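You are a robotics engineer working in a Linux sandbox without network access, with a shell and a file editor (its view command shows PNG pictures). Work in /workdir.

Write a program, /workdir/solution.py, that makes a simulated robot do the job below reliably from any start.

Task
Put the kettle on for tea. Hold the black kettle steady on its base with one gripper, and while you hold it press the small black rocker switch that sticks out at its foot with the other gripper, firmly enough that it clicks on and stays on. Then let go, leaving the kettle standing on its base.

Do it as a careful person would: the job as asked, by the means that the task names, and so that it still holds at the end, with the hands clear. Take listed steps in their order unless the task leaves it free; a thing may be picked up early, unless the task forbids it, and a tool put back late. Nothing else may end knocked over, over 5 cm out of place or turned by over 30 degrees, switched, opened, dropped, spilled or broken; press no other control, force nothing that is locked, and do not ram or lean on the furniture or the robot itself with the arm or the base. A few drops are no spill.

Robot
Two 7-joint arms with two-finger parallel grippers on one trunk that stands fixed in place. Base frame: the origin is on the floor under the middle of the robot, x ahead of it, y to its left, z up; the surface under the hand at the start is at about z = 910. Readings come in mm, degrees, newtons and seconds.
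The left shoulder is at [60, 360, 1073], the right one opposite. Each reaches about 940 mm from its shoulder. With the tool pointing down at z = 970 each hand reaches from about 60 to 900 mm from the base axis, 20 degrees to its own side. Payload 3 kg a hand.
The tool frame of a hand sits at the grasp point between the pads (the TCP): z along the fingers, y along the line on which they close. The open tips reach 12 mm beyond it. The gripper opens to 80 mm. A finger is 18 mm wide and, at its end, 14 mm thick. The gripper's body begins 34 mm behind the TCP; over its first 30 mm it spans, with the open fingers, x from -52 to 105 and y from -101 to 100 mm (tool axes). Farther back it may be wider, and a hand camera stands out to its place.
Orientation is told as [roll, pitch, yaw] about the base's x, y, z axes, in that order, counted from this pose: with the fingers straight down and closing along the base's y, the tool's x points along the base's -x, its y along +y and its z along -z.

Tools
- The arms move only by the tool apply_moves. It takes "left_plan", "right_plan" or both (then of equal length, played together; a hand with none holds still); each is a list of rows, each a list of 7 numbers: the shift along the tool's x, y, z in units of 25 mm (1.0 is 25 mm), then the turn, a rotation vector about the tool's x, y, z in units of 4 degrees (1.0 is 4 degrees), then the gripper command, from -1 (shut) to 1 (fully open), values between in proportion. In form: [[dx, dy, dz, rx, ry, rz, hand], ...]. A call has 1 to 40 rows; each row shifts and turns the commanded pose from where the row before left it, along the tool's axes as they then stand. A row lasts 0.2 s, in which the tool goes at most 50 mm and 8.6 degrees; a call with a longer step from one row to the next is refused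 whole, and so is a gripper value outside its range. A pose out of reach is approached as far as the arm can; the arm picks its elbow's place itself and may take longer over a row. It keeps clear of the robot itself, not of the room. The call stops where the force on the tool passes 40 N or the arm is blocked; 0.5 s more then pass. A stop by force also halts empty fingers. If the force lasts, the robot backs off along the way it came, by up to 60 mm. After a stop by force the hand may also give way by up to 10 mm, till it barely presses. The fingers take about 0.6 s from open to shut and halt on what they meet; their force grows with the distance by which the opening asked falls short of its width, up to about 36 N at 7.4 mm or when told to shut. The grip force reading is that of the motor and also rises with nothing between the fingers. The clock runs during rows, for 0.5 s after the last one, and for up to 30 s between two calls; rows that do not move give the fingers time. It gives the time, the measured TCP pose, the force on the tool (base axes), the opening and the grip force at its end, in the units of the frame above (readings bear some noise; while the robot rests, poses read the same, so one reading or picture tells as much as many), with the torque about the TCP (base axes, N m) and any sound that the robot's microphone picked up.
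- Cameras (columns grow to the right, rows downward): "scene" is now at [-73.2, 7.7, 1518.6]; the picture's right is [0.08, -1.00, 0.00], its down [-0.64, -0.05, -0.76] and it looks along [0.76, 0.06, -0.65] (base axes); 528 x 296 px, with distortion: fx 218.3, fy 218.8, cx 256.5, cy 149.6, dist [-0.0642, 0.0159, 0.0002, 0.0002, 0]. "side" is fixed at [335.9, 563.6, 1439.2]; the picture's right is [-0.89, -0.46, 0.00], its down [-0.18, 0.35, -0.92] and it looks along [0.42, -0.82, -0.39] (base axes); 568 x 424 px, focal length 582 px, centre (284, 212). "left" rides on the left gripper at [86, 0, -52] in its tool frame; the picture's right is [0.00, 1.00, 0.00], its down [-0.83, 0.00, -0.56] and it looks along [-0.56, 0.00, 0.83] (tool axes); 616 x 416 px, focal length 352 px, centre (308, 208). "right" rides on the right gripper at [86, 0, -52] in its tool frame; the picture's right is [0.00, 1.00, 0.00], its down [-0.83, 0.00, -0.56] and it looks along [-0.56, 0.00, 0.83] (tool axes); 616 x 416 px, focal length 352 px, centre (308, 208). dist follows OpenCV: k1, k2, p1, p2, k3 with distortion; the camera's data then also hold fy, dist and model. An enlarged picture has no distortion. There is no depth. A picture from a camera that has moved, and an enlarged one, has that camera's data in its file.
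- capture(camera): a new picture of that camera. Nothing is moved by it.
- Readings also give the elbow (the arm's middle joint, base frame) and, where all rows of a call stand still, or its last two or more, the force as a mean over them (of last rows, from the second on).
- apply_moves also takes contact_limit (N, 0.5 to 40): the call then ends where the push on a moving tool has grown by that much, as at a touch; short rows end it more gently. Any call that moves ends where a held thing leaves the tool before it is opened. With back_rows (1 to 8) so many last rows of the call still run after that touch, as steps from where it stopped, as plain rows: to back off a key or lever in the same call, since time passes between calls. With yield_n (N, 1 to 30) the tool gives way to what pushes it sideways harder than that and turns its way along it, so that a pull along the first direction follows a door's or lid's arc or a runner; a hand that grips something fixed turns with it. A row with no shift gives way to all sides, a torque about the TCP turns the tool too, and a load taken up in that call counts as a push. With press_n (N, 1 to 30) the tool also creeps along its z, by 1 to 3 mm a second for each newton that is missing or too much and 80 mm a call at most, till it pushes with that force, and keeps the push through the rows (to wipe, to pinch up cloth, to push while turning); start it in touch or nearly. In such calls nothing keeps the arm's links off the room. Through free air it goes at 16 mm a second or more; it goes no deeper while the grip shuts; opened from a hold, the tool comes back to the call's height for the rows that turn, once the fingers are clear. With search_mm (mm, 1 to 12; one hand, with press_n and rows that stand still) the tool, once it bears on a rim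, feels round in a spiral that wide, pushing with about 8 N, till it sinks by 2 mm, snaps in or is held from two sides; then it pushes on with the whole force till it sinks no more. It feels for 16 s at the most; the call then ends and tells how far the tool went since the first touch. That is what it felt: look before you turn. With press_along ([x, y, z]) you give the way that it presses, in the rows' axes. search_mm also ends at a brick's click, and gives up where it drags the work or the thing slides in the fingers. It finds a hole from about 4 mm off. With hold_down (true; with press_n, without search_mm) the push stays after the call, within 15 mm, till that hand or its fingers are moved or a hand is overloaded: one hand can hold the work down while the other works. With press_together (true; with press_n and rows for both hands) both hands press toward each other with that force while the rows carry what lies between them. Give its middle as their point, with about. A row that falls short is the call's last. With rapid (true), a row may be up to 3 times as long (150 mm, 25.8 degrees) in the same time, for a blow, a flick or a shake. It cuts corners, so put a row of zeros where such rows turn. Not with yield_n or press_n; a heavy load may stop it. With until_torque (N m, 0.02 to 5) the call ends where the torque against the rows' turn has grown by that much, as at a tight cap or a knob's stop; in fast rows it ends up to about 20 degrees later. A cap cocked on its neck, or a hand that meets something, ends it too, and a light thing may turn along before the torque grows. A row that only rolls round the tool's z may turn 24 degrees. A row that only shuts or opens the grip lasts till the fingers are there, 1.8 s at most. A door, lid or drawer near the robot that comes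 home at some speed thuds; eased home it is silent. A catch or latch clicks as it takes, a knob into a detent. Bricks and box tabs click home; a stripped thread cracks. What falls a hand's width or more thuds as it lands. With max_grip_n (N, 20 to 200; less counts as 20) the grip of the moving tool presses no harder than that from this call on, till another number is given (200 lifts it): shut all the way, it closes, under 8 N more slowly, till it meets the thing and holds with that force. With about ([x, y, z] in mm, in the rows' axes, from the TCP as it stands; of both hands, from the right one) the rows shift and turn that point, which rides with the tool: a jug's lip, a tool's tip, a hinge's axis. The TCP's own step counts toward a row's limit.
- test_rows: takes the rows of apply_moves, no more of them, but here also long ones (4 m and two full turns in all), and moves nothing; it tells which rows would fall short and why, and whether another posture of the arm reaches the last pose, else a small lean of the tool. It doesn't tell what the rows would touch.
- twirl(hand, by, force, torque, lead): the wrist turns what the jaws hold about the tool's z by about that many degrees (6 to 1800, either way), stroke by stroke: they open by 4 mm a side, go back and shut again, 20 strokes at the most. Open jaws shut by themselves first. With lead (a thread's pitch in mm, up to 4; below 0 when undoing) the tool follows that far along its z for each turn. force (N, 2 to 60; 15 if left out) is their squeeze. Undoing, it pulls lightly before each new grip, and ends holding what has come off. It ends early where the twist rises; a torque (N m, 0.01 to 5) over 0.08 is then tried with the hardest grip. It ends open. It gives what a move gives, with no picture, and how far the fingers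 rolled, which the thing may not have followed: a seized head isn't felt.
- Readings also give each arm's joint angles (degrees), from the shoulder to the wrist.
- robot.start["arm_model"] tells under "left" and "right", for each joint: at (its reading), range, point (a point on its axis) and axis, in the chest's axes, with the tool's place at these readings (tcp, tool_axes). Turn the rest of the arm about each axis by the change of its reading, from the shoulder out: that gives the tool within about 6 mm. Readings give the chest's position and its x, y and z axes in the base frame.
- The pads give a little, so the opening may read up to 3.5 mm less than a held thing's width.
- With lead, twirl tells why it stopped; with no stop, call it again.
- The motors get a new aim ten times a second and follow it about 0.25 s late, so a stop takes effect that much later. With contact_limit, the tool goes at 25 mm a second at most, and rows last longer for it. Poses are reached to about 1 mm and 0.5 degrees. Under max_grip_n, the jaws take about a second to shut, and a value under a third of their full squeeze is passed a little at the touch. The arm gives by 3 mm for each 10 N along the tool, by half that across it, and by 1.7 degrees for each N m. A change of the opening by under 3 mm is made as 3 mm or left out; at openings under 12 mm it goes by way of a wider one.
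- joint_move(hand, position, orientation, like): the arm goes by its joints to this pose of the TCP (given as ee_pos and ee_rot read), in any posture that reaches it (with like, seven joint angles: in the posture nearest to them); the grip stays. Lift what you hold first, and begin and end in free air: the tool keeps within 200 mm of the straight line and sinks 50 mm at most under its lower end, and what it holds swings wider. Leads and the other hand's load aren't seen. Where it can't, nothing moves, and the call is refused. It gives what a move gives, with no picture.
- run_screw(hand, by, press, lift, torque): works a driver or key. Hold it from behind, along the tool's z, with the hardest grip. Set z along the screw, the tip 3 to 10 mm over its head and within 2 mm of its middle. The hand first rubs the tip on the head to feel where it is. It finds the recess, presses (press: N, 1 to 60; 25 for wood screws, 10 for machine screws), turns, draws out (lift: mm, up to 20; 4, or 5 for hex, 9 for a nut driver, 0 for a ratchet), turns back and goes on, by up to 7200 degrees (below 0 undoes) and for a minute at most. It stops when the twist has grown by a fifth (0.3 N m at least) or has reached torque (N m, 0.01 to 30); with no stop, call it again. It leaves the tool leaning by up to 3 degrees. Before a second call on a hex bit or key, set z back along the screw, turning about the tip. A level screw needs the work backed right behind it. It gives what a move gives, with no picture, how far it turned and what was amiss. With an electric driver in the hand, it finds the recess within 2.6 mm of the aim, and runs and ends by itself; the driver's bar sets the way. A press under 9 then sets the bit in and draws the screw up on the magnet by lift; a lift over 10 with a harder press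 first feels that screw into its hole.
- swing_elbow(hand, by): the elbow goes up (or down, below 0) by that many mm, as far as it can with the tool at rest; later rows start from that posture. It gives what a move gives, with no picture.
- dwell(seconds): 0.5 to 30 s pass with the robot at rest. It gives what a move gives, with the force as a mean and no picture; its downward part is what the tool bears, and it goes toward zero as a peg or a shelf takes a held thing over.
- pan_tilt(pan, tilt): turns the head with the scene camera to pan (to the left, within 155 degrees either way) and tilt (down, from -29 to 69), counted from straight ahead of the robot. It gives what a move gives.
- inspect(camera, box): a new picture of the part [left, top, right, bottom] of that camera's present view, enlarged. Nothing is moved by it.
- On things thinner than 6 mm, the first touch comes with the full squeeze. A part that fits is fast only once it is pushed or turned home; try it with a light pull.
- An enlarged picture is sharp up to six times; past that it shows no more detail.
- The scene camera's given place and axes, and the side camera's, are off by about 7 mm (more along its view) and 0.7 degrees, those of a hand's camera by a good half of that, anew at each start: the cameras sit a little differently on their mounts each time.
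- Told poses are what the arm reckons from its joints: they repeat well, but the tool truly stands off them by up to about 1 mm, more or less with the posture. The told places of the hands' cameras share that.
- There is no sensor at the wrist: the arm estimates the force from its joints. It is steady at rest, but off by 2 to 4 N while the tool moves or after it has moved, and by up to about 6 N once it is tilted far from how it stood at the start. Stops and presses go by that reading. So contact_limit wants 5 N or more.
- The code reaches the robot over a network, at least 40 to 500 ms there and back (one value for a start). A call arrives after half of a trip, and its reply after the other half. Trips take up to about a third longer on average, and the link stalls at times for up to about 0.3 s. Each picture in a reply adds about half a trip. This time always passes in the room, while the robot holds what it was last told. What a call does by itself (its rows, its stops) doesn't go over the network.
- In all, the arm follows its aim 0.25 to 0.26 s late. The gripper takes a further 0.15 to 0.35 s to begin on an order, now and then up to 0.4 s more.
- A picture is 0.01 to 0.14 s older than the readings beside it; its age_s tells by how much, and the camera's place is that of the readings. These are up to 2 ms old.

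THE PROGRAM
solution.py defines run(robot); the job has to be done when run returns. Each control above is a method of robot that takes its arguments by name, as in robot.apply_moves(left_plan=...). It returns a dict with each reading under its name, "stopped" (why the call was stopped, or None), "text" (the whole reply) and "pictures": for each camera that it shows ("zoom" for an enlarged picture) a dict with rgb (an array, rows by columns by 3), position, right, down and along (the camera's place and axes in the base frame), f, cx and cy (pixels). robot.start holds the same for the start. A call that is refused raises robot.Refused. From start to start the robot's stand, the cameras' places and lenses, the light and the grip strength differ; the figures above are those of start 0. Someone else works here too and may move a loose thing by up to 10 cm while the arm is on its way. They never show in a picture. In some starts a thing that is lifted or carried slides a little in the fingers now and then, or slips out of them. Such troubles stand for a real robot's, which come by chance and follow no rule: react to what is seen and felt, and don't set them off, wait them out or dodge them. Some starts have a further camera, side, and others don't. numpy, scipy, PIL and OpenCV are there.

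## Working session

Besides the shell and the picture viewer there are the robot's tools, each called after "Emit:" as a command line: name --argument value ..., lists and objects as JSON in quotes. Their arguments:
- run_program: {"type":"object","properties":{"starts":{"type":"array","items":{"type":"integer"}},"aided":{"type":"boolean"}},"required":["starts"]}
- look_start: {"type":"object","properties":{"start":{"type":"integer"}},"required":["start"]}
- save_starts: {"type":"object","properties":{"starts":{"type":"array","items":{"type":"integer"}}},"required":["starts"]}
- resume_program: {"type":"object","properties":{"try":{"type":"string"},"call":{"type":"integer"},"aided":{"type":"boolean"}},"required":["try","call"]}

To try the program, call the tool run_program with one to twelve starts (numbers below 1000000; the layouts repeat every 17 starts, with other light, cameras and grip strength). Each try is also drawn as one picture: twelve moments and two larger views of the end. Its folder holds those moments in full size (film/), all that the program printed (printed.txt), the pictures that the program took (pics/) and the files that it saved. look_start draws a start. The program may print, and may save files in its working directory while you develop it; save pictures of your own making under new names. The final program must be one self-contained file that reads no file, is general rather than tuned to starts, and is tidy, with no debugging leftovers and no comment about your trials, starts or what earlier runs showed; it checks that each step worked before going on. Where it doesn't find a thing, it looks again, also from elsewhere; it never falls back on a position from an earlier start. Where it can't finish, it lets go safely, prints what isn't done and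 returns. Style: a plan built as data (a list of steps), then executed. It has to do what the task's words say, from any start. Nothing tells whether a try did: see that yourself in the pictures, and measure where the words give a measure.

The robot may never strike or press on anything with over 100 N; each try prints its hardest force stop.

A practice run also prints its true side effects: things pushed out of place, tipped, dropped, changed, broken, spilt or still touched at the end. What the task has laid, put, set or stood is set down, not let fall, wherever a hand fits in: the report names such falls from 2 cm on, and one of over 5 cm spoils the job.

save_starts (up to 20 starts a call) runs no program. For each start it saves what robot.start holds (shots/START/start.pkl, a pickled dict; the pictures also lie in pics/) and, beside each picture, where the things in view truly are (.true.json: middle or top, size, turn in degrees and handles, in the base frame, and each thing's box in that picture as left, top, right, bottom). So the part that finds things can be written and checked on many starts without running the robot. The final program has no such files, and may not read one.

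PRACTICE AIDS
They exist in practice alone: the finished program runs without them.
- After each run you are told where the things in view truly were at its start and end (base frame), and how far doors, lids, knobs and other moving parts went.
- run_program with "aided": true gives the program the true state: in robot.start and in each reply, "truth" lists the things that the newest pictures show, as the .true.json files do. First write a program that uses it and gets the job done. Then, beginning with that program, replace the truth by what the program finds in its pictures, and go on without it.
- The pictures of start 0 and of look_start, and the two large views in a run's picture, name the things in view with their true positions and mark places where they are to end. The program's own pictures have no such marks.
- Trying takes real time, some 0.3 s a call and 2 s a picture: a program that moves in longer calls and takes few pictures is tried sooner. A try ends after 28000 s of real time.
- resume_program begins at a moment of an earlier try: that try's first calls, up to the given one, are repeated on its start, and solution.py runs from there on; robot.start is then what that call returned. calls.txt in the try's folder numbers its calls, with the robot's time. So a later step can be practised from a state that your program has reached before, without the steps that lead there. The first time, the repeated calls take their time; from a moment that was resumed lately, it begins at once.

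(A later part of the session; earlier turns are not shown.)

View /workdir/view/all_scene.png

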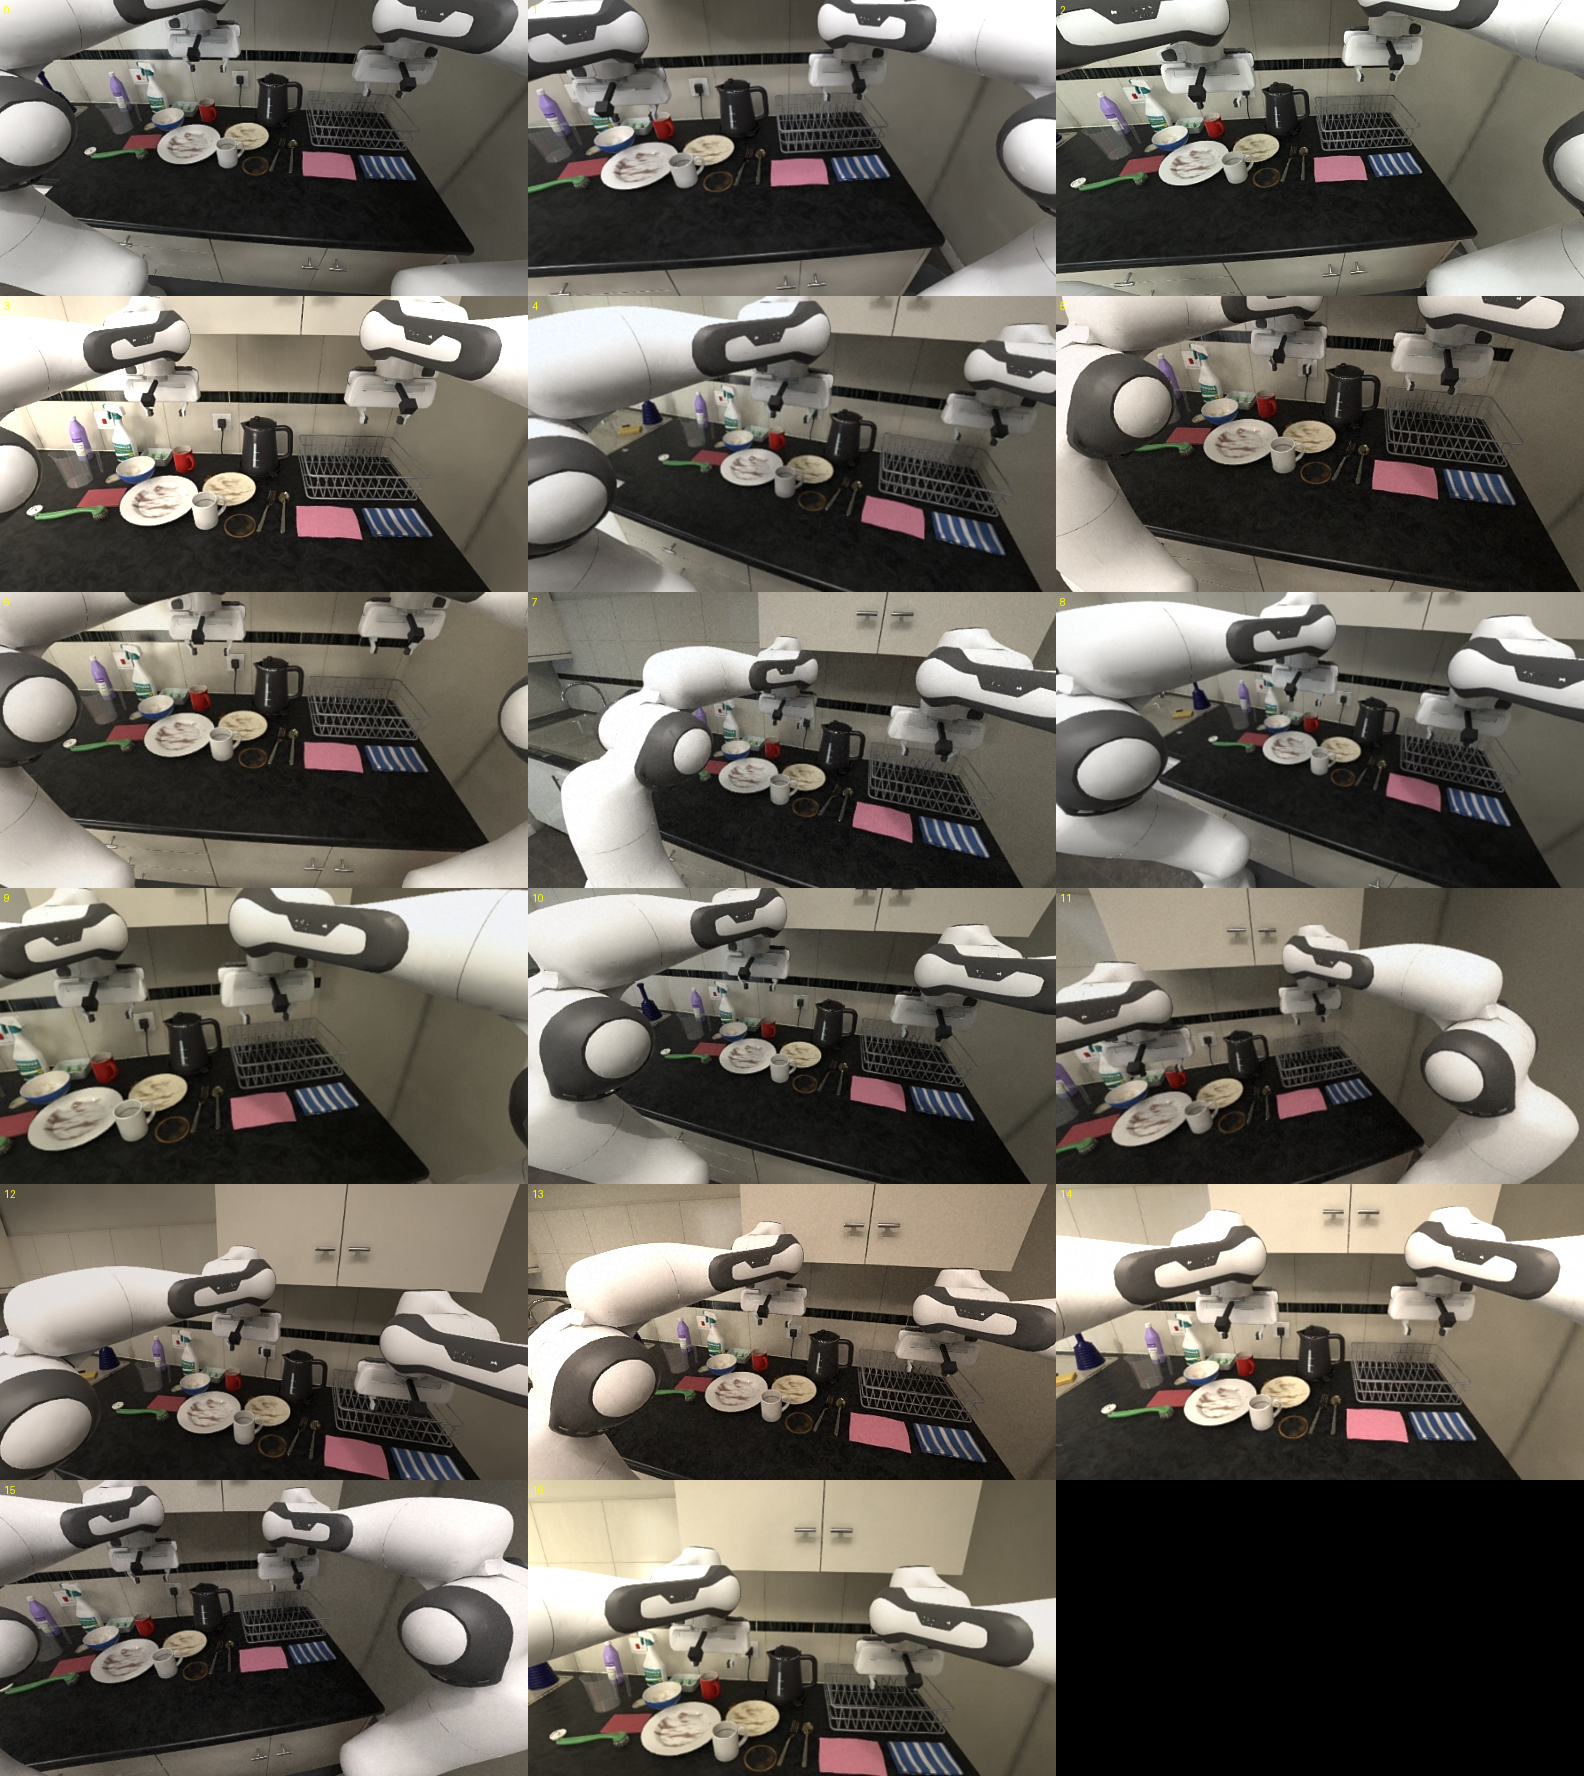

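View /workdir/view/all_side.png

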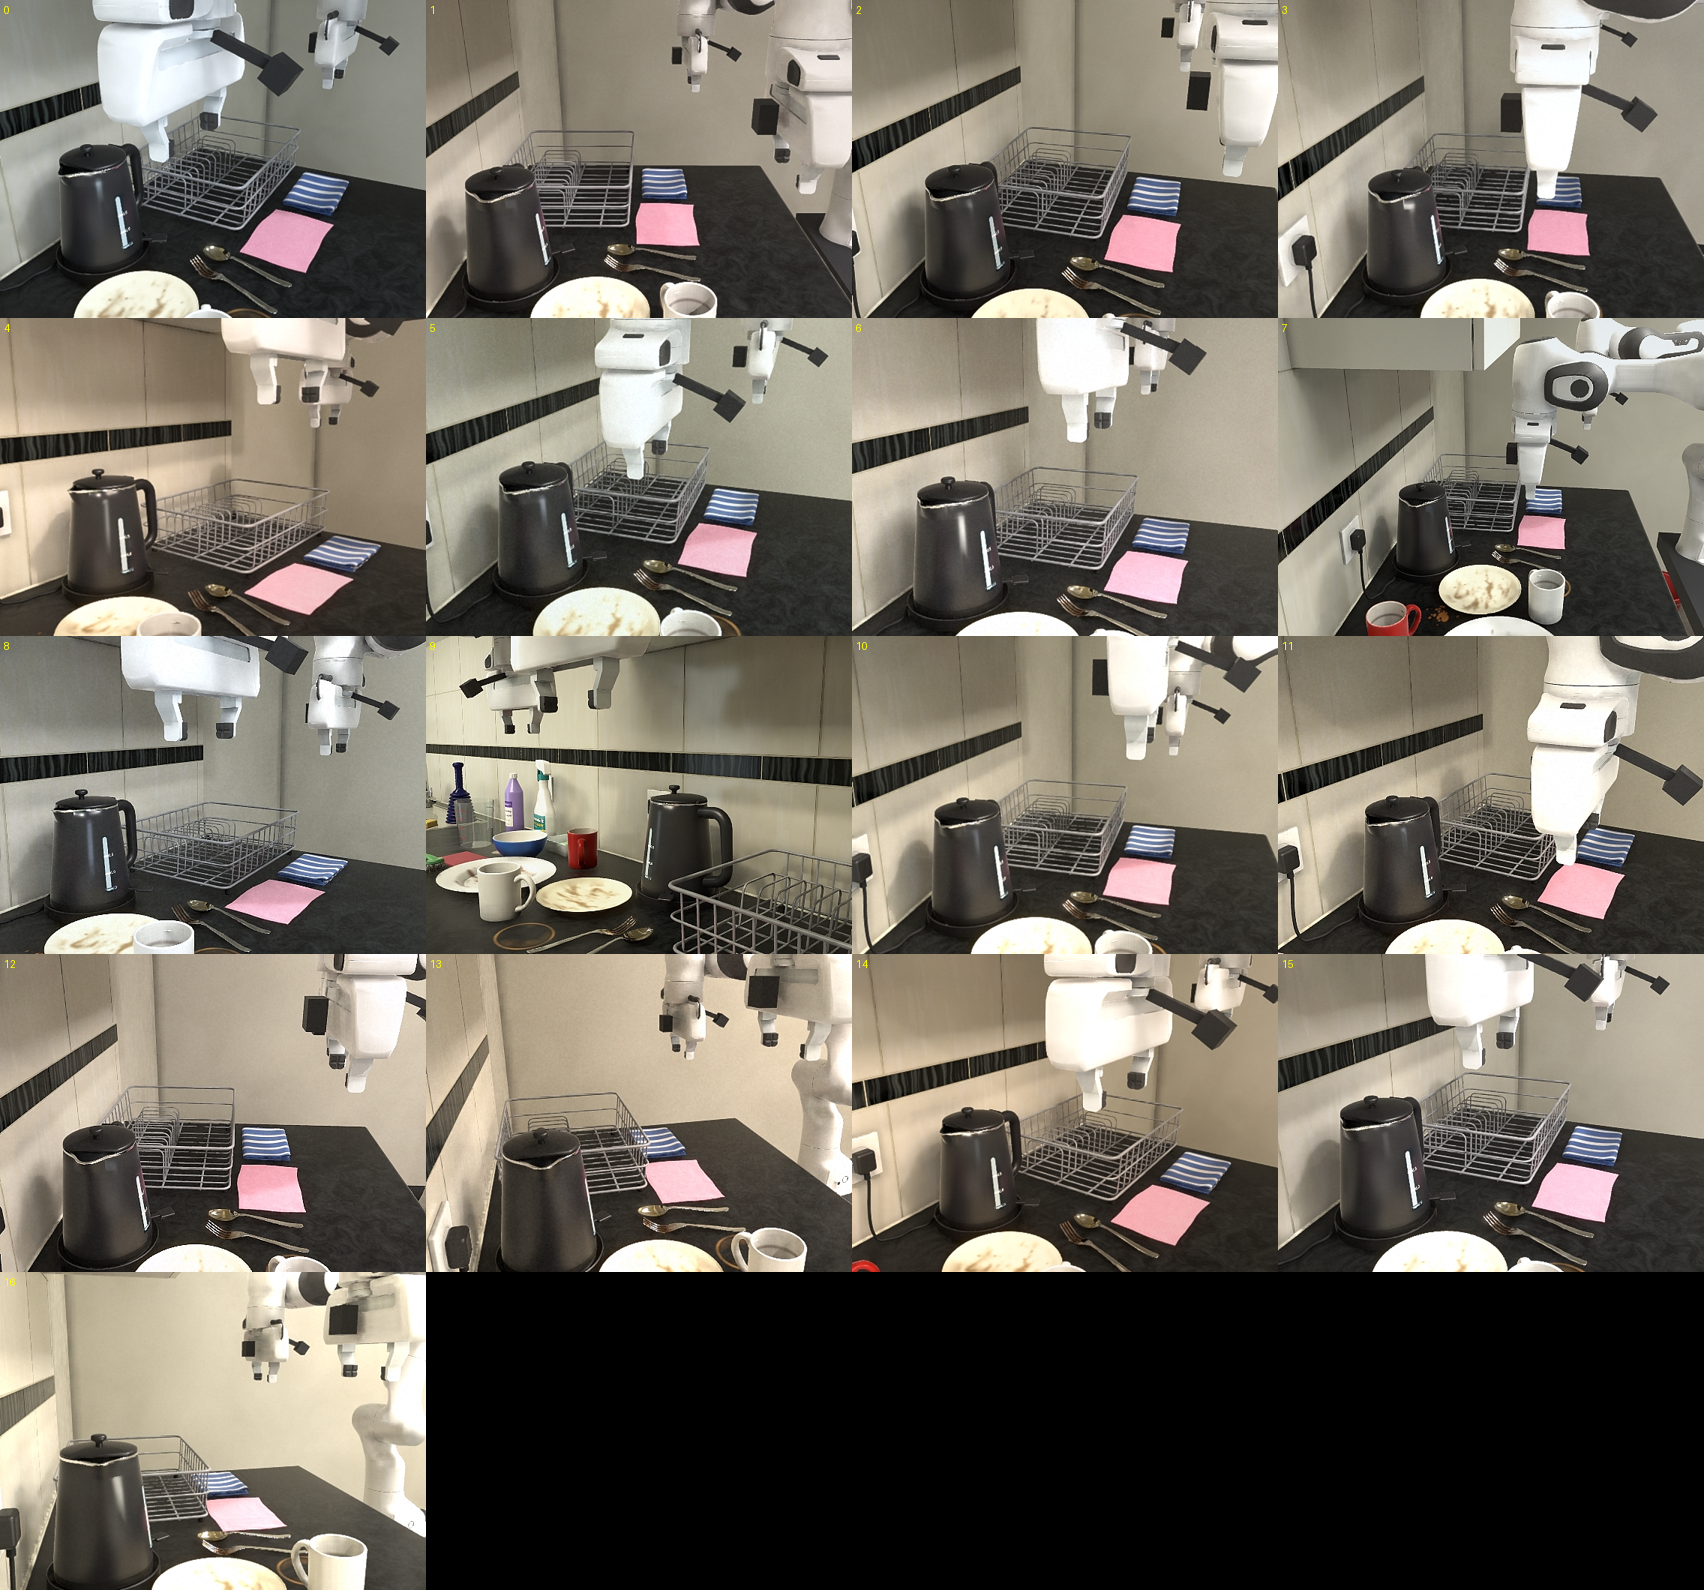

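```bash
cd /workdir; mkdir -p dev; cat > dev/base.py <<'EOF'
import numpy as np, pickle
from scipy.spatial.transform import Rotation as Rot
R0=np.diag([-1.,1,-1])
def rot_of(rpy): return Rot.from_euler('xyz',rpy,degrees=True).as_matrix()@R0
def rpy_of(R): return Rot.from_matrix(R@R0).as_euler('xyz',degrees=True)
def frame(az,el,roll=0):
    """fingers along azimuth az, el below level; roll 0: camera above"""
    a,e=np.radians([az,el])
    z=np.array([np.cos(a)*np.cos(e),np.sin(a)*np.cos(e),-np.sin(e)])
    x=np.array([np.cos(a)*np.sin(e),np.sin(a)*np.sin(e),np.cos(e)])
    return np.column_stack([x,np.cross(z,x),z])@Rot.from_euler('z',roll,degrees=True).as_matrix()
def rows_to(p0,Ra,p1,Rb,g,step=40,turn=7.5,rv=None):
    rv=Rot.from_matrix(Ra.T@Rb).as_rotvec() if rv is None else rv
    n=int(max(1,np.ceil(np.linalg.norm(p1-p0)/step),np.ceil(np.degrees(np.linalg.norm(rv))/turn)))
    out=[];R=Ra
    for i in range(n):
        out.append([*(R.T@(p1-p0)/n/25),*(np.degrees(rv)/n/4),g]); R=R@Rot.from_rotvec(rv/n).as_matrix()
    return [[float(v) for v in r] for r in out]
class D:
    def __init__(s,robot): s.r=robot; s.last=robot.start; s.n=0
    def pose(s,h): return np.array(s.last[h+'_ee_pos'],float),rot_of(s.last[h+'_ee_rot'])
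    def go(s,h,p,R=None,g=1,step=40,turn=7.5,rv=None,**k):
        p0,Ra=s.pose(h); R=Ra if R is None else R
        rows=rows_to(p0,Ra,np.array(p,float),R,g,step,turn,rv)
        for i in range(0,len(rows),40):
            s.last=s.r.apply_moves(**{h+'_plan':rows[i:i+40]},**k)
            if s.last['stopped']: break
        s.show(h,p,R); return s.last
    def show(s,h,p=None,R=None):
        l=s.last; q,Q=s.pose(h)
        err='' if p is None else 'err %.1f mm %.1f deg'%(np.linalg.norm(q-p),np.degrees(Rot.from_matrix(Q.T@R).magnitude()))
        print(h,'t',l['t'],l[h+'_ee_pos'],err,'q',l[h+'_joint angles'],'elb',l[h+'_elbow'],'F',l[h+'_wrist_force'],'w',l[h+'_grip_width'],l['stopped'])
    def keep(s,name,rep,cam=None):
        pics=rep['pictures']; p=pics[cam] if cam else list(pics.values())[0]
        pickle.dump({'pic':p,'state':{k:v for k,v in s.last.items() if k not in('pictures','scene','left','right','side')}},open(name+'.pkl','wb'))
EOF
cat dev/base.py > solution.py; cat >> solution.py <<'EOF'
def run(robot):
    d=D(robot)
    r=robot.inspect(camera='side',box=[60,170,260,390]); print(r['text']); print({k:(v if k!='rgb' else v.shape) for k,v in r['pictures']['zoom'].items()}); d.keep('a0',r)
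    d.keep('a1',robot.inspect(camera='scene',box=[240,60,328,140]))
    d.go('left',[500,250,1200]); print(d.last['text']); print(list(d.last['pictures']))
    d.go('right',[500,-250,1200])
    # roll so that the camera is on the far side
    for h,sg in (('right',1),('left',1)):
        p,R=d.pose(h)
        for sg in (1,-1):
            rows=[[0,0,0,0,0,sg*180/4,1]]
            print(h,sg,robot.test_rows(**{h+'_plan':rows})['text'])
EOF
```

```text
(no output)
```

Emit:
run_program --starts '[0]' --aided true

```text
start 0: the program ran to its end; ended at 3 s after 8 calls; force stops 0; side effects: none; picture: runs/002_start0/film.png
truly, at the start (base frame, mm): kettle middle [875.0, -23.0, 1024.0], turned -90.0 degrees; kettle switch middle [778.0, -47.0, 948.0], turned to 0.0 degrees (shut 0.0, open 14.0); dirty mug middle [560.0, 160.0, 957.0], turned -60.0 degrees; dish cloth middle [568.0, -223.0, 911.0], its own corners [[498.0, -120.0, 913.0], [492.0, -316.0, 911.0], [630.0, -324.0, 911.0], [637.0, -127.0, 911.0]], 100% lying open; folded tea towel middle [565.0, -450.0, 918.0], turned -90.0 degrees; dirty dinner plate middle [635.0, 360.0, 922.0], turned -90.0 degrees; dirty side plate middle [710.0, 120.0, 920.0], turned -90.0 degrees; dirty spoon middle [605.0, -80.0, 919.0], turned -5.0 degrees; kettle lid middle [876.0, 5.0, 1125.0], turned to -0.0 degrees (shut 0.0, open 82.0); dish rack middle [810.0, -370.0, 973.0], turned -90.0 degrees; dirty fork middle [605.0, -20.0, 921.0], turned -15.0 degrees
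truly, at the end (base frame, mm): kettle middle [875.0, -23.0, 1024.0], turned -90.0 degrees; kettle switch middle [778.0, -47.0, 948.0], turned to 0.0 degrees (shut 0.0, open 14.0); dirty mug middle [560.0, 160.0, 957.0], turned -60.0 degrees; dish cloth middle [568.0, -223.0, 911.0], its own corners [[498.0, -120.0, 913.0], [492.0, -316.0, 911.0], [630.0, -324.0, 911.0], [637.0, -127.0, 911.0]], 100% lying open; dirty dinner plate middle [635.0, 360.0, 922.0], turned -90.0 degrees; folded tea towel middle [565.0, -450.0, 918.0], turned -90.0 degrees; dirty spoon middle [605.0, -80.0, 919.0], turned -5.0 degrees; dirty side plate middle [710.0, 120.0, 920.0], turned -90.0 degrees; dirty fork middle [605.0, -20.0, 921.0], turned -15.0 degrees; dish rack middle [810.0, -370.0, 973.0], turned -90.0 degrees; dirty mug middle [850.0, 320.0, 957.0], turned -130.0 degrees
truly, parts that move: kettle switch turns from 0 (shut) to 14 (open) degrees: 0 at the start, 0 to 0 on the way, 0 at the end; kettle lid turns from 0 (shut) to 82 (open) degrees: -0 at the start, -0 to -0 on the way, -0 at the end
1.93 times; it has an f, cx and cy of its own
{'position': array([ 335.9,  563.6, 1439.2]), 'right': array([-0.8879, -0.46  ,  0.    ]), 'down': array([-0.1802,  0.3479, -0.9201]), 'along': array([ 0.4233, -0.8169, -0.3918]), 'f': 1122.6, 'cx': 523.0, 'cy': 80.9, 'age_s': 0.066, 'rgb': (424, 568, 3)}
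left t 1.6 [500.4, 250.4, 1200.1] err 0.6 mm 0.1 deg q [8.6, -19.5, 4.6, 120.3, 1.6, 79.1, 12.6] elb [30.9, 358.0, 1398.0] F [-0.6, 1.1, 0.3] w 80.0 None
t: 1.6
left_ee_pos: [500.4, 250.4, 1200.1]
left_ee_rot: [0.0, 0.0, 0.1]
left_wrist_force: [-0.6, 1.1, 0.3]
left_torque: [0.11, -0.08, 0.18]
left_grip_width: 80.0
left_grasp_force: 0.0
left_joint angles: [8.6, -19.5, 4.6, 120.3, 1.6, 79.1, 12.6]
left_elbow: [30.9, 358.0, 1398.0]
right_ee_pos: [523.3, -306.3, 1245.9]
right_ee_rot: [0.0, 0.0, 0.0]
right_wrist_force: [1.1, -0.9, -1.1]
right_torque: [-0.01, 0.03, 0.01]
right_grip_width: 80.0
right_grasp_force: 0.1
right_joint angles: [1.3, -16.6, 4.5, 110.8, 1.3, 85.7, 5.5]
right_elbow: [47.9, -354.0, 1399.0]
left joints allow a turn about the tool's z of: [230.0, -110.0]
chest position: [0.2, -0.1, 1073.0]
chest axes: [[1.0, 0.0, -0.0002], [0.0, 1.0, 0.0001], [0.0002, -0.0001, 1.0]]
head pan, tilt: [4.9, 40.3]
[]
right t 2.7 [499.5, -249.5, 1199.6] err 0.8 mm 0.1 deg q [3.9, -19.7, 8.8, 120.4, 2.8, 79.1, 11.6] elb [29.1, -350.1, 1397.9] F [-0.5, -0.6, -0.3] w 80.0 None
right 1 right hand would fall short: row 1 (row 1: joint 2, 7 at its end (1 is at the shoulder); short by 1.0 mm and 15.0 degrees; another posture of the arm reaches the last pose)
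right -1 every row is in reach
left 1 every row is in reach
left -1 left hand would fall short: row 1 (row 1: joint 2, 7 at its end (1 is at the shoulder); short by 1.0 mm and 15.0 degrees; another posture of the arm reaches the last pose)
```

```bash
cd /workdir; ls -R runs/002_start0 | head -40; cat runs/002_start0/calls.txt | cut -c1-200; cat > dev/mont.py <<'EOF'
import sys
from PIL import Image,ImageDraw
import numpy as np
def mont(files,out,cols=2,gamma=1.0,scale=1.0):
    ims=[Image.open(f).convert('RGB') if isinstance(f,str) else Image.fromarray(f) for f in files]
    ims=[i.resize((int(i.width*scale),int(i.height*scale)),Image.LANCZOS) for i in ims]
    w=max(i.width for i in ims);h=max(i.height for i in ims)
    M=Image.new('RGB',(w*cols,h*((len(ims)+cols-1)//cols)))
    for k,i in enumerate(ims):
        if gamma!=1: i=Image.fromarray((255*(np.asarray(i)/255.)**gamma).astype('uint8'))
        ImageDraw.Draw(i).text((3,3),str(k),fill=(255,255,0))
        M.paste(i,((k%cols)*w,(k//cols)*h))
    M.save(out)
if __name__=='__main__':
    mont(sys.argv[5:],sys.argv[1],int(sys.argv[2]),float(sys.argv[3]),float(sys.argv[4]))
EOF
python3 dev/mont.py view/a.png 2 0.6 1 runs/002_start0/pics/*zoom*.png
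```

```text
runs/002_start0:
a0.pkl
a1.pkl
calls.txt
film
film.png
pics
printed.txt
solution.py

runs/002_start0/film:
00_0s.png
01_0s.png
02_0s.png
03_0s.png
04_0s.png
05_0s.png
06_3s.png
07_3s.png
08_3s.png
09_3s.png
10_3s.png
11_3s.png

runs/002_start0/pics:
000_left.json
000_left.png
000_right.json
000_right.png
000_scene.json
000_scene.png
000_side.json
000_side.png
001_zoom.json
001_zoom.png
002_zoom.json
002_zoom.png
1 0.2 s inspect
2 0.3 s inspect
3 1.6 s apply_moves
4 2.7 s apply_moves
5 2.8 s test_rows
6 2.9 s test_rows
7 3.0 s test_rows
8 3.1 s test_rows
```

View /workdir/view/a.png

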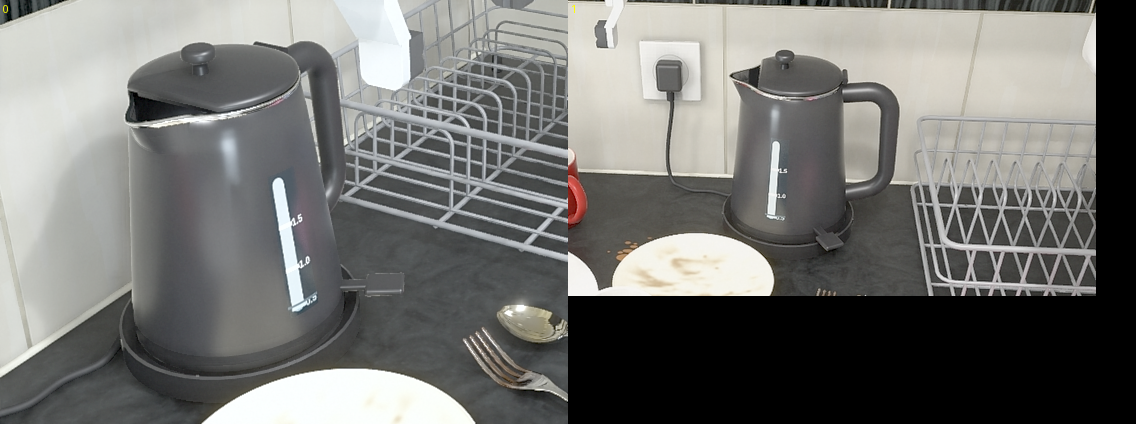

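```bash
cd /workdir; cat dev/base.py > solution.py; cat >> solution.py <<'EOF'
def run(robot):
    d=D(robot)
    d.go('left',[480,260,1180]); d.go('right',[480,-260,1180])
    robot.pan_tilt(pan=0,tilt=10); d.keep('cab',robot.capture(camera='scene'))
    robot.pan_tilt(pan=0,tilt=35)
    d.go('right',[480,-260,1180],frame(0,90),rv=np.radians([0,0,-179.9]))
    d.go('left',[480,260,1180],frame(0,90),rv=np.radians([0,0,179.9]))
    d.go('right',[600,-250,1130],frame(30,25)); d.keep('r0',robot.capture(camera='right'))
    d.go('right',[700,-170,1100],frame(35,15)); d.keep('r1',robot.capture(camera='right'))
    d.keep('s1',robot.capture(camera='side')); d.keep('h1',robot.inspect(camera='scene',box=[220,60,420,200]))
    d.go('right',[720,-60,1060],frame(10,15)); d.keep('r2',robot.capture(camera='right'))
    d.keep('s2',robot.capture(camera='side'))
    d.go('right',[660,-150,1130],frame(30,20))
    d.go('right',[780,-270,1130],frame(65,15)); d.keep('r3',robot.capture(camera='right'))
    d.keep('s3',robot.capture(camera='side'))
    d.go('right',[600,-300,1150],frame(30,25))
    d.go('left',[600,200,1130],frame(-30,25)); d.keep('l0',robot.capture(camera='left'))
    d.go('left',[690,20,1050],frame(-25,30)); d.keep('l1',robot.capture(camera='left'))
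    d.go('left',[730,-30,1010],frame(-25,35),g=-1); d.keep('l2',robot.capture(camera='left'))
    d.keep('s4',robot.capture(camera='side'))
EOF
```

```text
(no output)
```

Emit:
run_program --starts '[0]' --aided true

```text
start 0: the program ran to its end; ended at 37 s after 28 calls; force stops 0; side effects: none; picture: runs/003_start0/film.png
truly, at the start (base frame, mm): kettle middle [875.0, -23.0, 1024.0], turned -90.0 degrees; kettle switch middle [778.0, -47.0, 948.0], turned to 0.0 degrees (shut 0.0, open 14.0); dirty mug middle [560.0, 160.0, 957.0], turned -60.0 degrees; dish cloth middle [568.0, -223.0, 911.0], its own corners [[498.0, -120.0, 913.0], [492.0, -316.0, 911.0], [630.0, -324.0, 911.0], [637.0, -127.0, 911.0]], 100% lying open; folded tea towel middle [565.0, -450.0, 918.0], turned -90.0 degrees; dirty dinner plate middle [635.0, 360.0, 922.0], turned -90.0 degrees; dirty side plate middle [710.0, 120.0, 920.0], turned -90.0 degrees; dirty spoon middle [605.0, -80.0, 919.0], turned -5.0 degrees; kettle lid middle [876.0, 5.0, 1125.0], turned to -0.0 degrees (shut 0.0, open 82.0); dish rack middle [810.0, -370.0, 973.0], turned -90.0 degrees; dirty fork middle [605.0, -20.0, 921.0], turned -15.0 degrees
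truly, at the end (base frame, mm): kettle middle [875.0, -23.0, 1024.0], turned -90.0 degrees; kettle switch middle [778.0, -47.0, 948.0], turned to 0.0 degrees (shut 0.0, open 14.0); dirty fork middle [605.0, -20.0, 921.0], turned -15.0 degrees; dirty spoon middle [605.0, -80.0, 919.0], turned -5.0 degrees; kettle base middle [875.0, 8.0, 921.0], turned -90.0 degrees; dirty side plate middle [710.0, 120.0, 920.0], turned -90.0 degrees; kettle lid middle [876.0, 5.0, 1125.0], turned to -0.0 degrees (shut 0.0, open 82.0); dish cloth middle [568.0, -223.0, 911.0], its own corners [[498.0, -120.0, 913.0], [492.0, -316.0, 911.0], [630.0, -324.0, 911.0], [637.0, -127.0, 911.0]], 100% lying open; dirty mug middle [560.0, 160.0, 957.0], turned -60.0 degrees; folded tea towel middle [565.0, -450.0, 918.0], turned -90.0 degrees; kettle base cord middle [961.0, 132.0, 943.0]; dish rack middle [810.0, -370.0, 973.0], turned -90.0 degrees; kettle base plug middle [988.0, 180.0, 1075.0], turned -90.0 degrees; dirty mug middle [850.0, 320.0, 957.0], turned -130.0 degrees; dirty dinner plate middle [635.0, 360.0, 922.0], turned -90.0 degrees
truly, parts that move: kettle switch turns from 0 (shut) to 14 (open) degrees: 0 at the start, 0 to 0 on the way, 0 at the end; kettle lid turns from 0 (shut) to 82 (open) degrees: -0 at the start, -0 to -0 on the way, -0 at the end
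left t 1.4 [480.2, 260.2, 1180.1] err 0.3 mm 0.1 deg q [8.5, -23.4, 4.1, 126.7, 1.7, 76.6, 11.9] elb [9.9, 361.0, 1396.0] F [0.7, 0.4, 1.9] w 80.0 None
right t 2.6 [479.8, -259.5, 1179.2] err 1.0 mm 0.1 deg q [3.8, -23.5, 8.2, 126.8, 3.2, 76.6, 10.5] elb [8.0, -351.9, 1394.9] F [-0.4, 0.0, -0.2] w 80.0 None
right t 11.1 [479.9, -259.4, 1180.0] err 0.6 mm 0.3 deg q [32.8, -24.5, -16.1, 126.7, -7.0, 76.7, -160.4] elb [22.9, -410.9, 1392.9] F [-0.7, 0.7, -1.1] w 80.0 None
left t 16.5 [480.5, 259.7, 1180.1] err 0.6 mm 0.2 deg q [36.9, -24.9, -19.6, 126.6, -8.5, 77.0, -159.1] elb [27.1, 420.0, 1392.1] F [-0.5, 0.0, 0.8] w 80.0 None
right t 19.2 [599.7, -249.7, 1129.5] err 0.7 mm 0.4 deg q [78.6, -27.8, -72.1, 150.8, -18.9, -20.5, -195.2] elb [111.9, -498.0, 1363.9] F [0.4, -0.7, 0.3] w 80.0 None
right t 21.6 [700.1, -170.3, 1099.7] err 0.4 mm 0.2 deg q [130.5, -36.8, -113.6, 130.2, -18.5, -32.8, -202.9] elb [258.0, -475.0, 1305.9] F [0.0, -1.4, -2.1] w 80.0 None
right t 23.7 [702.5, -165.5, 1099.0] err 113.8 mm 23.9 deg q [131.0, -38.0, -111.6, 130.0, -12.0, -32.7, -208.5] elb [260.9, -473.9, 1302.8] F [0.2, -1.9, -1.0] w 80.0 None
right t 25.1 [660.1, -149.8, 1129.9] err 0.2 mm 0.2 deg q [127.6, -18.4, -108.3, 136.9, -8.6, -30.6, -192.9] elb [198.2, -411.0, 1365.1] F [0.3, -0.9, -1.4] w 80.0 None
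right t 27.0 [756.6, -245.9, 1130.0] err 33.6 mm 7.0 deg q [116.3, -98.8, -79.8, 107.9, -67.1, 32.4, -208.7] elb [272.0, -606.1, 1039.0] F [-0.2, -1.0, -0.6] w 80.0 None
right t 29.1 [599.8, -300.6, 1150.2] err 0.7 mm 0.3 deg q [81.1, -61.0, -79.5, 138.4, -100.7, 12.9, -138.8] elb [98.0, -638.0, 1239.0] F [1.2, 0.0, -2.2] w 80.0 None
left t 31.7 [599.4, 200.5, 1130.2] err 0.8 mm 0.2 deg q [81.6, -19.0, -69.8, 149.3, -18.0, -24.3, -186.8] elb [125.8, 445.9, 1381.0] F [-2.7, 1.7, 0.4] w 80.0 None
left t 35.2 [690.1, 20.7, 1049.1] err 1.1 mm 0.2 deg q [50.8, 24.4, -26.8, 120.4, -11.4, -23.2, -159.5] elb [214.0, 229.9, 1330.0] F [-2.1, 0.9, 0.9] w 80.0 None
left t 36.6 [730.6, -30.0, 1009.6] err 0.7 mm 0.4 deg q [45.3, 34.4, -19.9, 105.4, -13.8, -13.3, -155.6] elb [251.1, 207.1, 1290.0] F [-3.4, 0.5, 0.5] w 0.0 None
```

```bash
cd /workdir; cat > dev/show.py <<'EOF'
import sys,pickle
sys.path.insert(0,'dev')
from mont import mont
out,cols,gamma,scale,run=sys.argv[1:6]
mont([pickle.load(open(f'{run}/{n}.pkl','rb'))['pic']['rgb'] for n in sys.argv[6:]],out,int(cols),float(gamma),float(scale))
EOF
python3 dev/show.py view/a.png 3 0.7 1 runs/003_start0 r0 r1 r3 l0 l1 l2 s1 s3 s4 cab h1
```

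```text
(no output)
```

View /workdir/view/a.png

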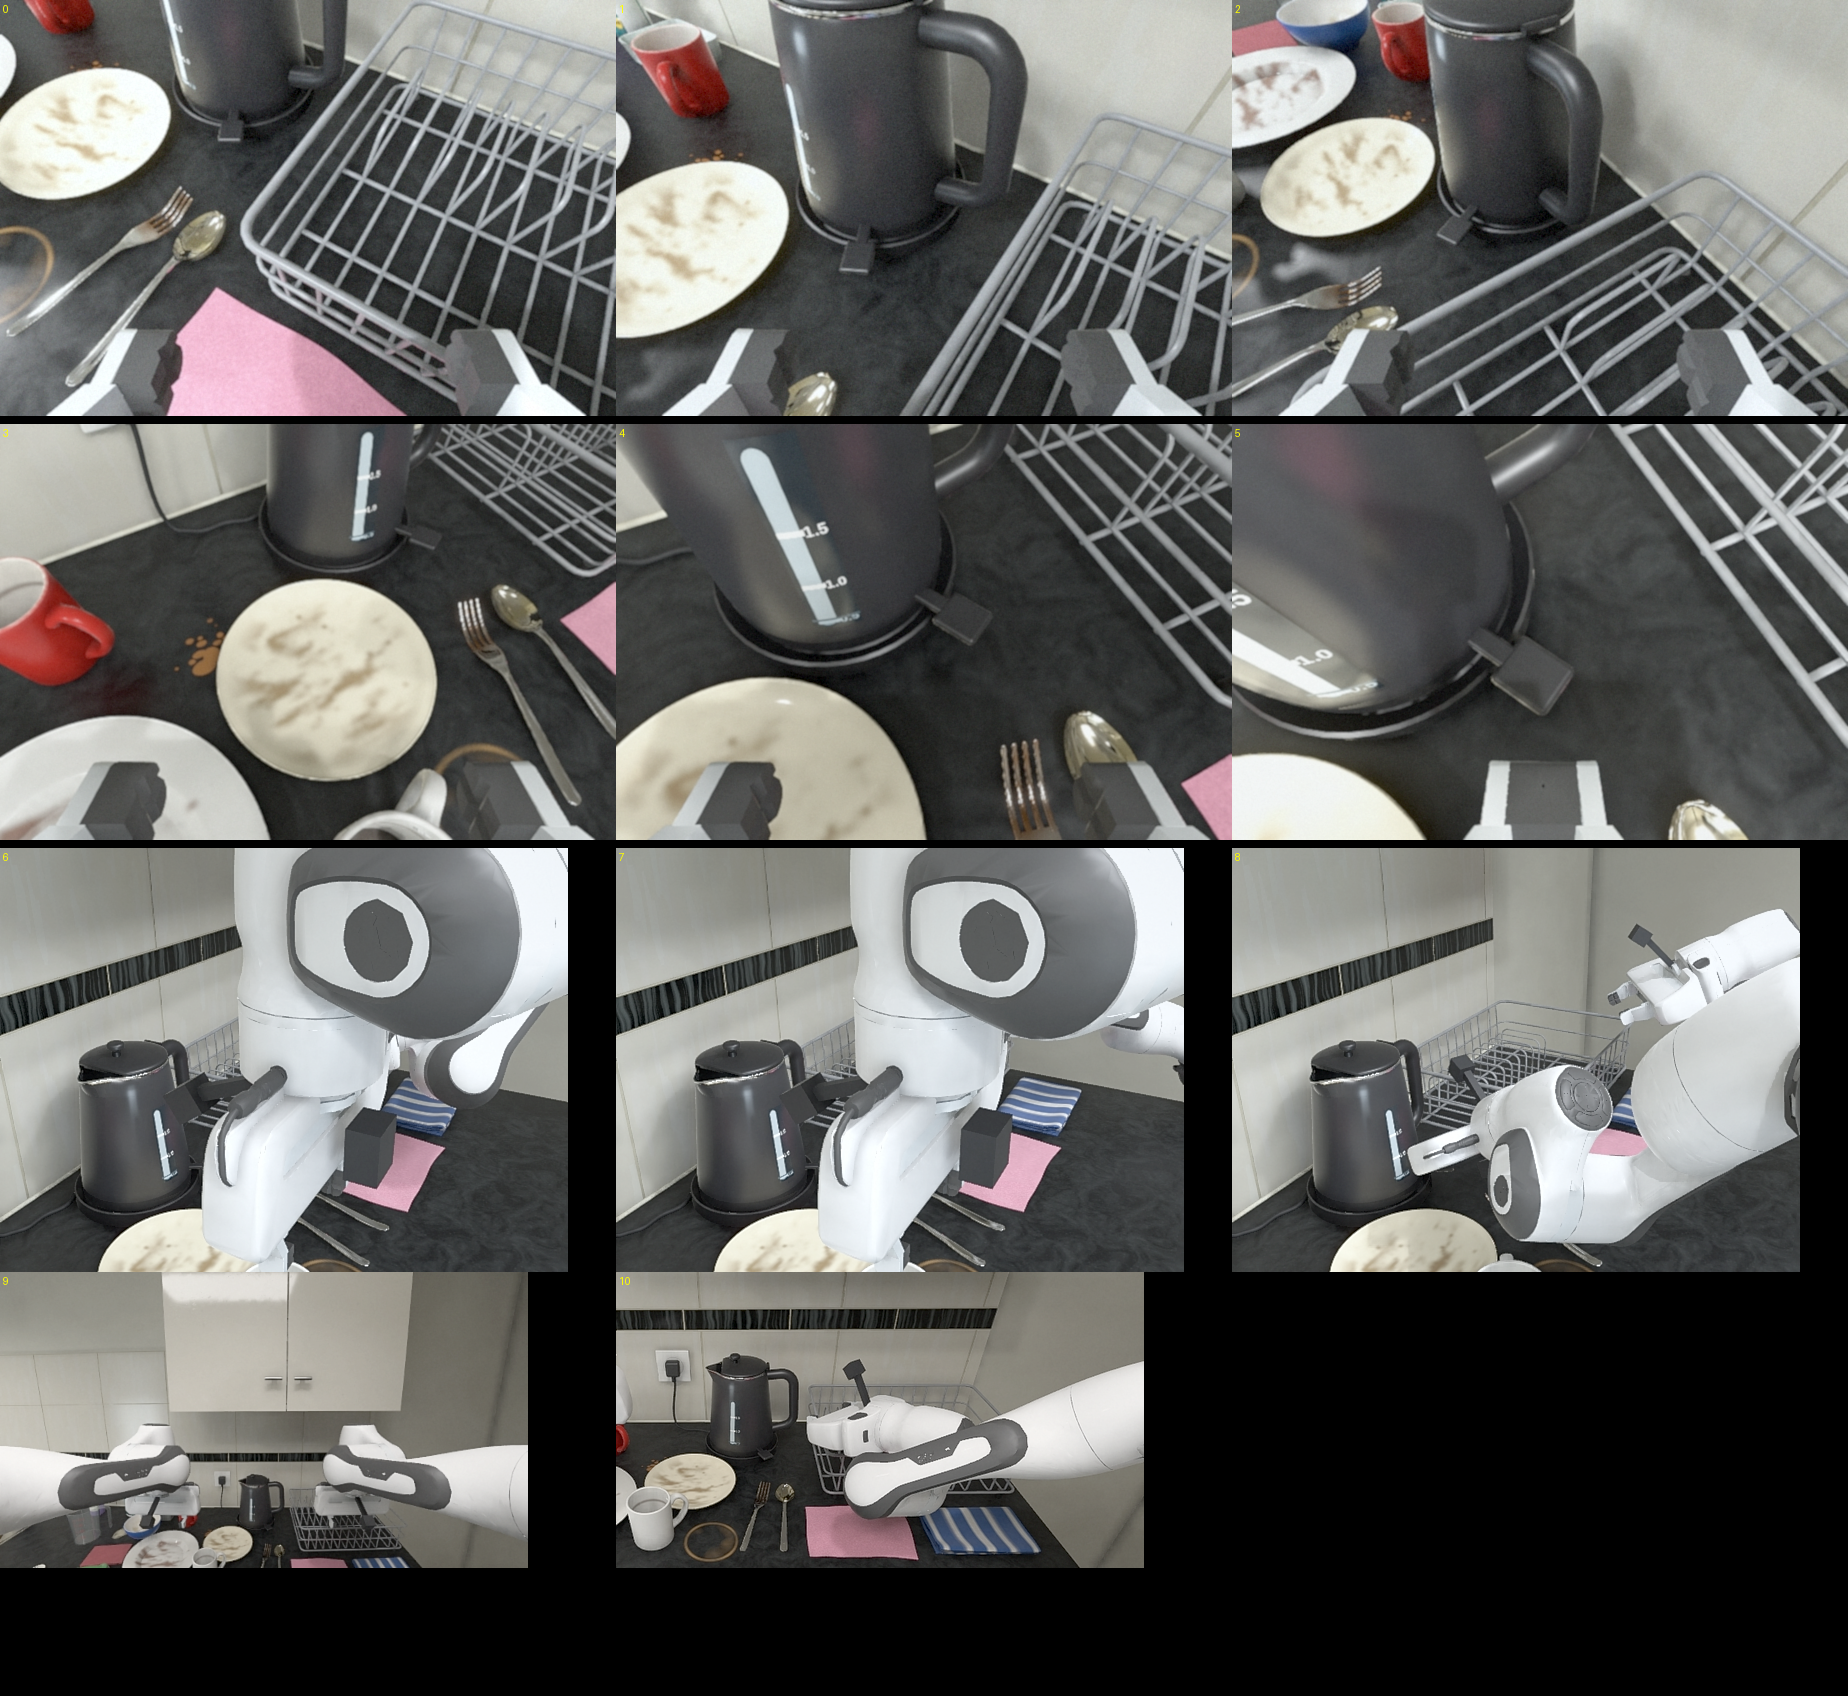

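```bash
cd /workdir; cat > dev/cam.py <<'EOF'
import numpy as np,cv2,pickle
def proj(c,P):
    P=np.asarray(P,float)-c['position']; z=P@c['along']; x=P@c['right']/z; y=P@c['down']/z
    if c.get('dist') is not None:
        k1,k2,p1,p2,k3=c['dist']; r=x*x+y*y; s=1+k1*r+k2*r*r+k3*r**3
        x,y=x*s+2*p1*x*y+p2*(r+2*x*x),y*s+p1*(r+2*y*y)+2*p2*x*y
    return np.stack([c['cx']+c['f']*x,c['cy']+c.get('fy',c['f'])*y],-1)
def ray(c,u,v): return c['along']+c['right']*(u-c['cx'])/c['f']+c['down']*(v-c['cy'])/c['f']
def load(run,n): return pickle.load(open(f'{run}/{n}.pkl','rb'))['pic']
def rect(c,O,ex,ey,xr,yr,s=2,grid=20,gamma=.6):
    X,Y=np.meshgrid(np.arange(xr[0],xr[1],1/s),np.arange(yr[1],yr[0],-1/s))
    uv=proj(c,np.array(O)+X[...,None]*np.array(ex)+Y[...,None]*np.array(ey)).astype('float32')-.5
    im=cv2.remap(c['rgb'],uv[...,0],uv[...,1],cv2.INTER_CUBIC); im=(255*(im/255.)**gamma).astype('uint8')
    o=im.copy()
    for x in range(int(np.ceil(xr[0]/grid))*grid,xr[1],grid):
        cv2.line(o,(int((x-xr[0])*s),0),(int((x-xr[0])*s),9999),(0,255,0),1)
        if x%(2*grid)==0: cv2.putText(im,str(x),(int((x-xr[0])*s)+1,10),0,.33,(255,0,0))
    for y in range(int(np.ceil(yr[0]/grid))*grid,yr[1],grid):
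        cv2.line(o,(0,int((yr[1]-y)*s)),(9999,int((yr[1]-y)*s)),(0,255,0),1)
        cv2.putText(im,str(y),(1,int((yr[1]-y)*s)-1),0,.33,(255,0,0))
    return cv2.addWeighted(im,.8,o,.2,0)
EOF
python3 - <<'EOF'
import sys; sys.path.insert(0,'dev')
from cam import *; from mont import mont
O=[875,8.3,0]
ims=[rect(load('runs/002_start0','a1'),O,[0,-1,0],[0,0,1],(-110,170),(890,1170)),rect(load('runs/003_start0','r1'),O,[0,-1,0],[0,0,1],(-110,170),(890,1170))]
a=np.radians(210);e=np.array([np.cos(a),np.sin(a),0]);t=np.array([-np.sin(a),np.cos(a),0])
ims+=[rect(load('runs/003_start0',n),[875,8.3,952],e,t,(65,135),(-35,35),s=8,grid=5) for n in('r1','l1','l2','r3')]
mont(ims,'view/a.png',3)
EOF
```

```text
(no output)
```

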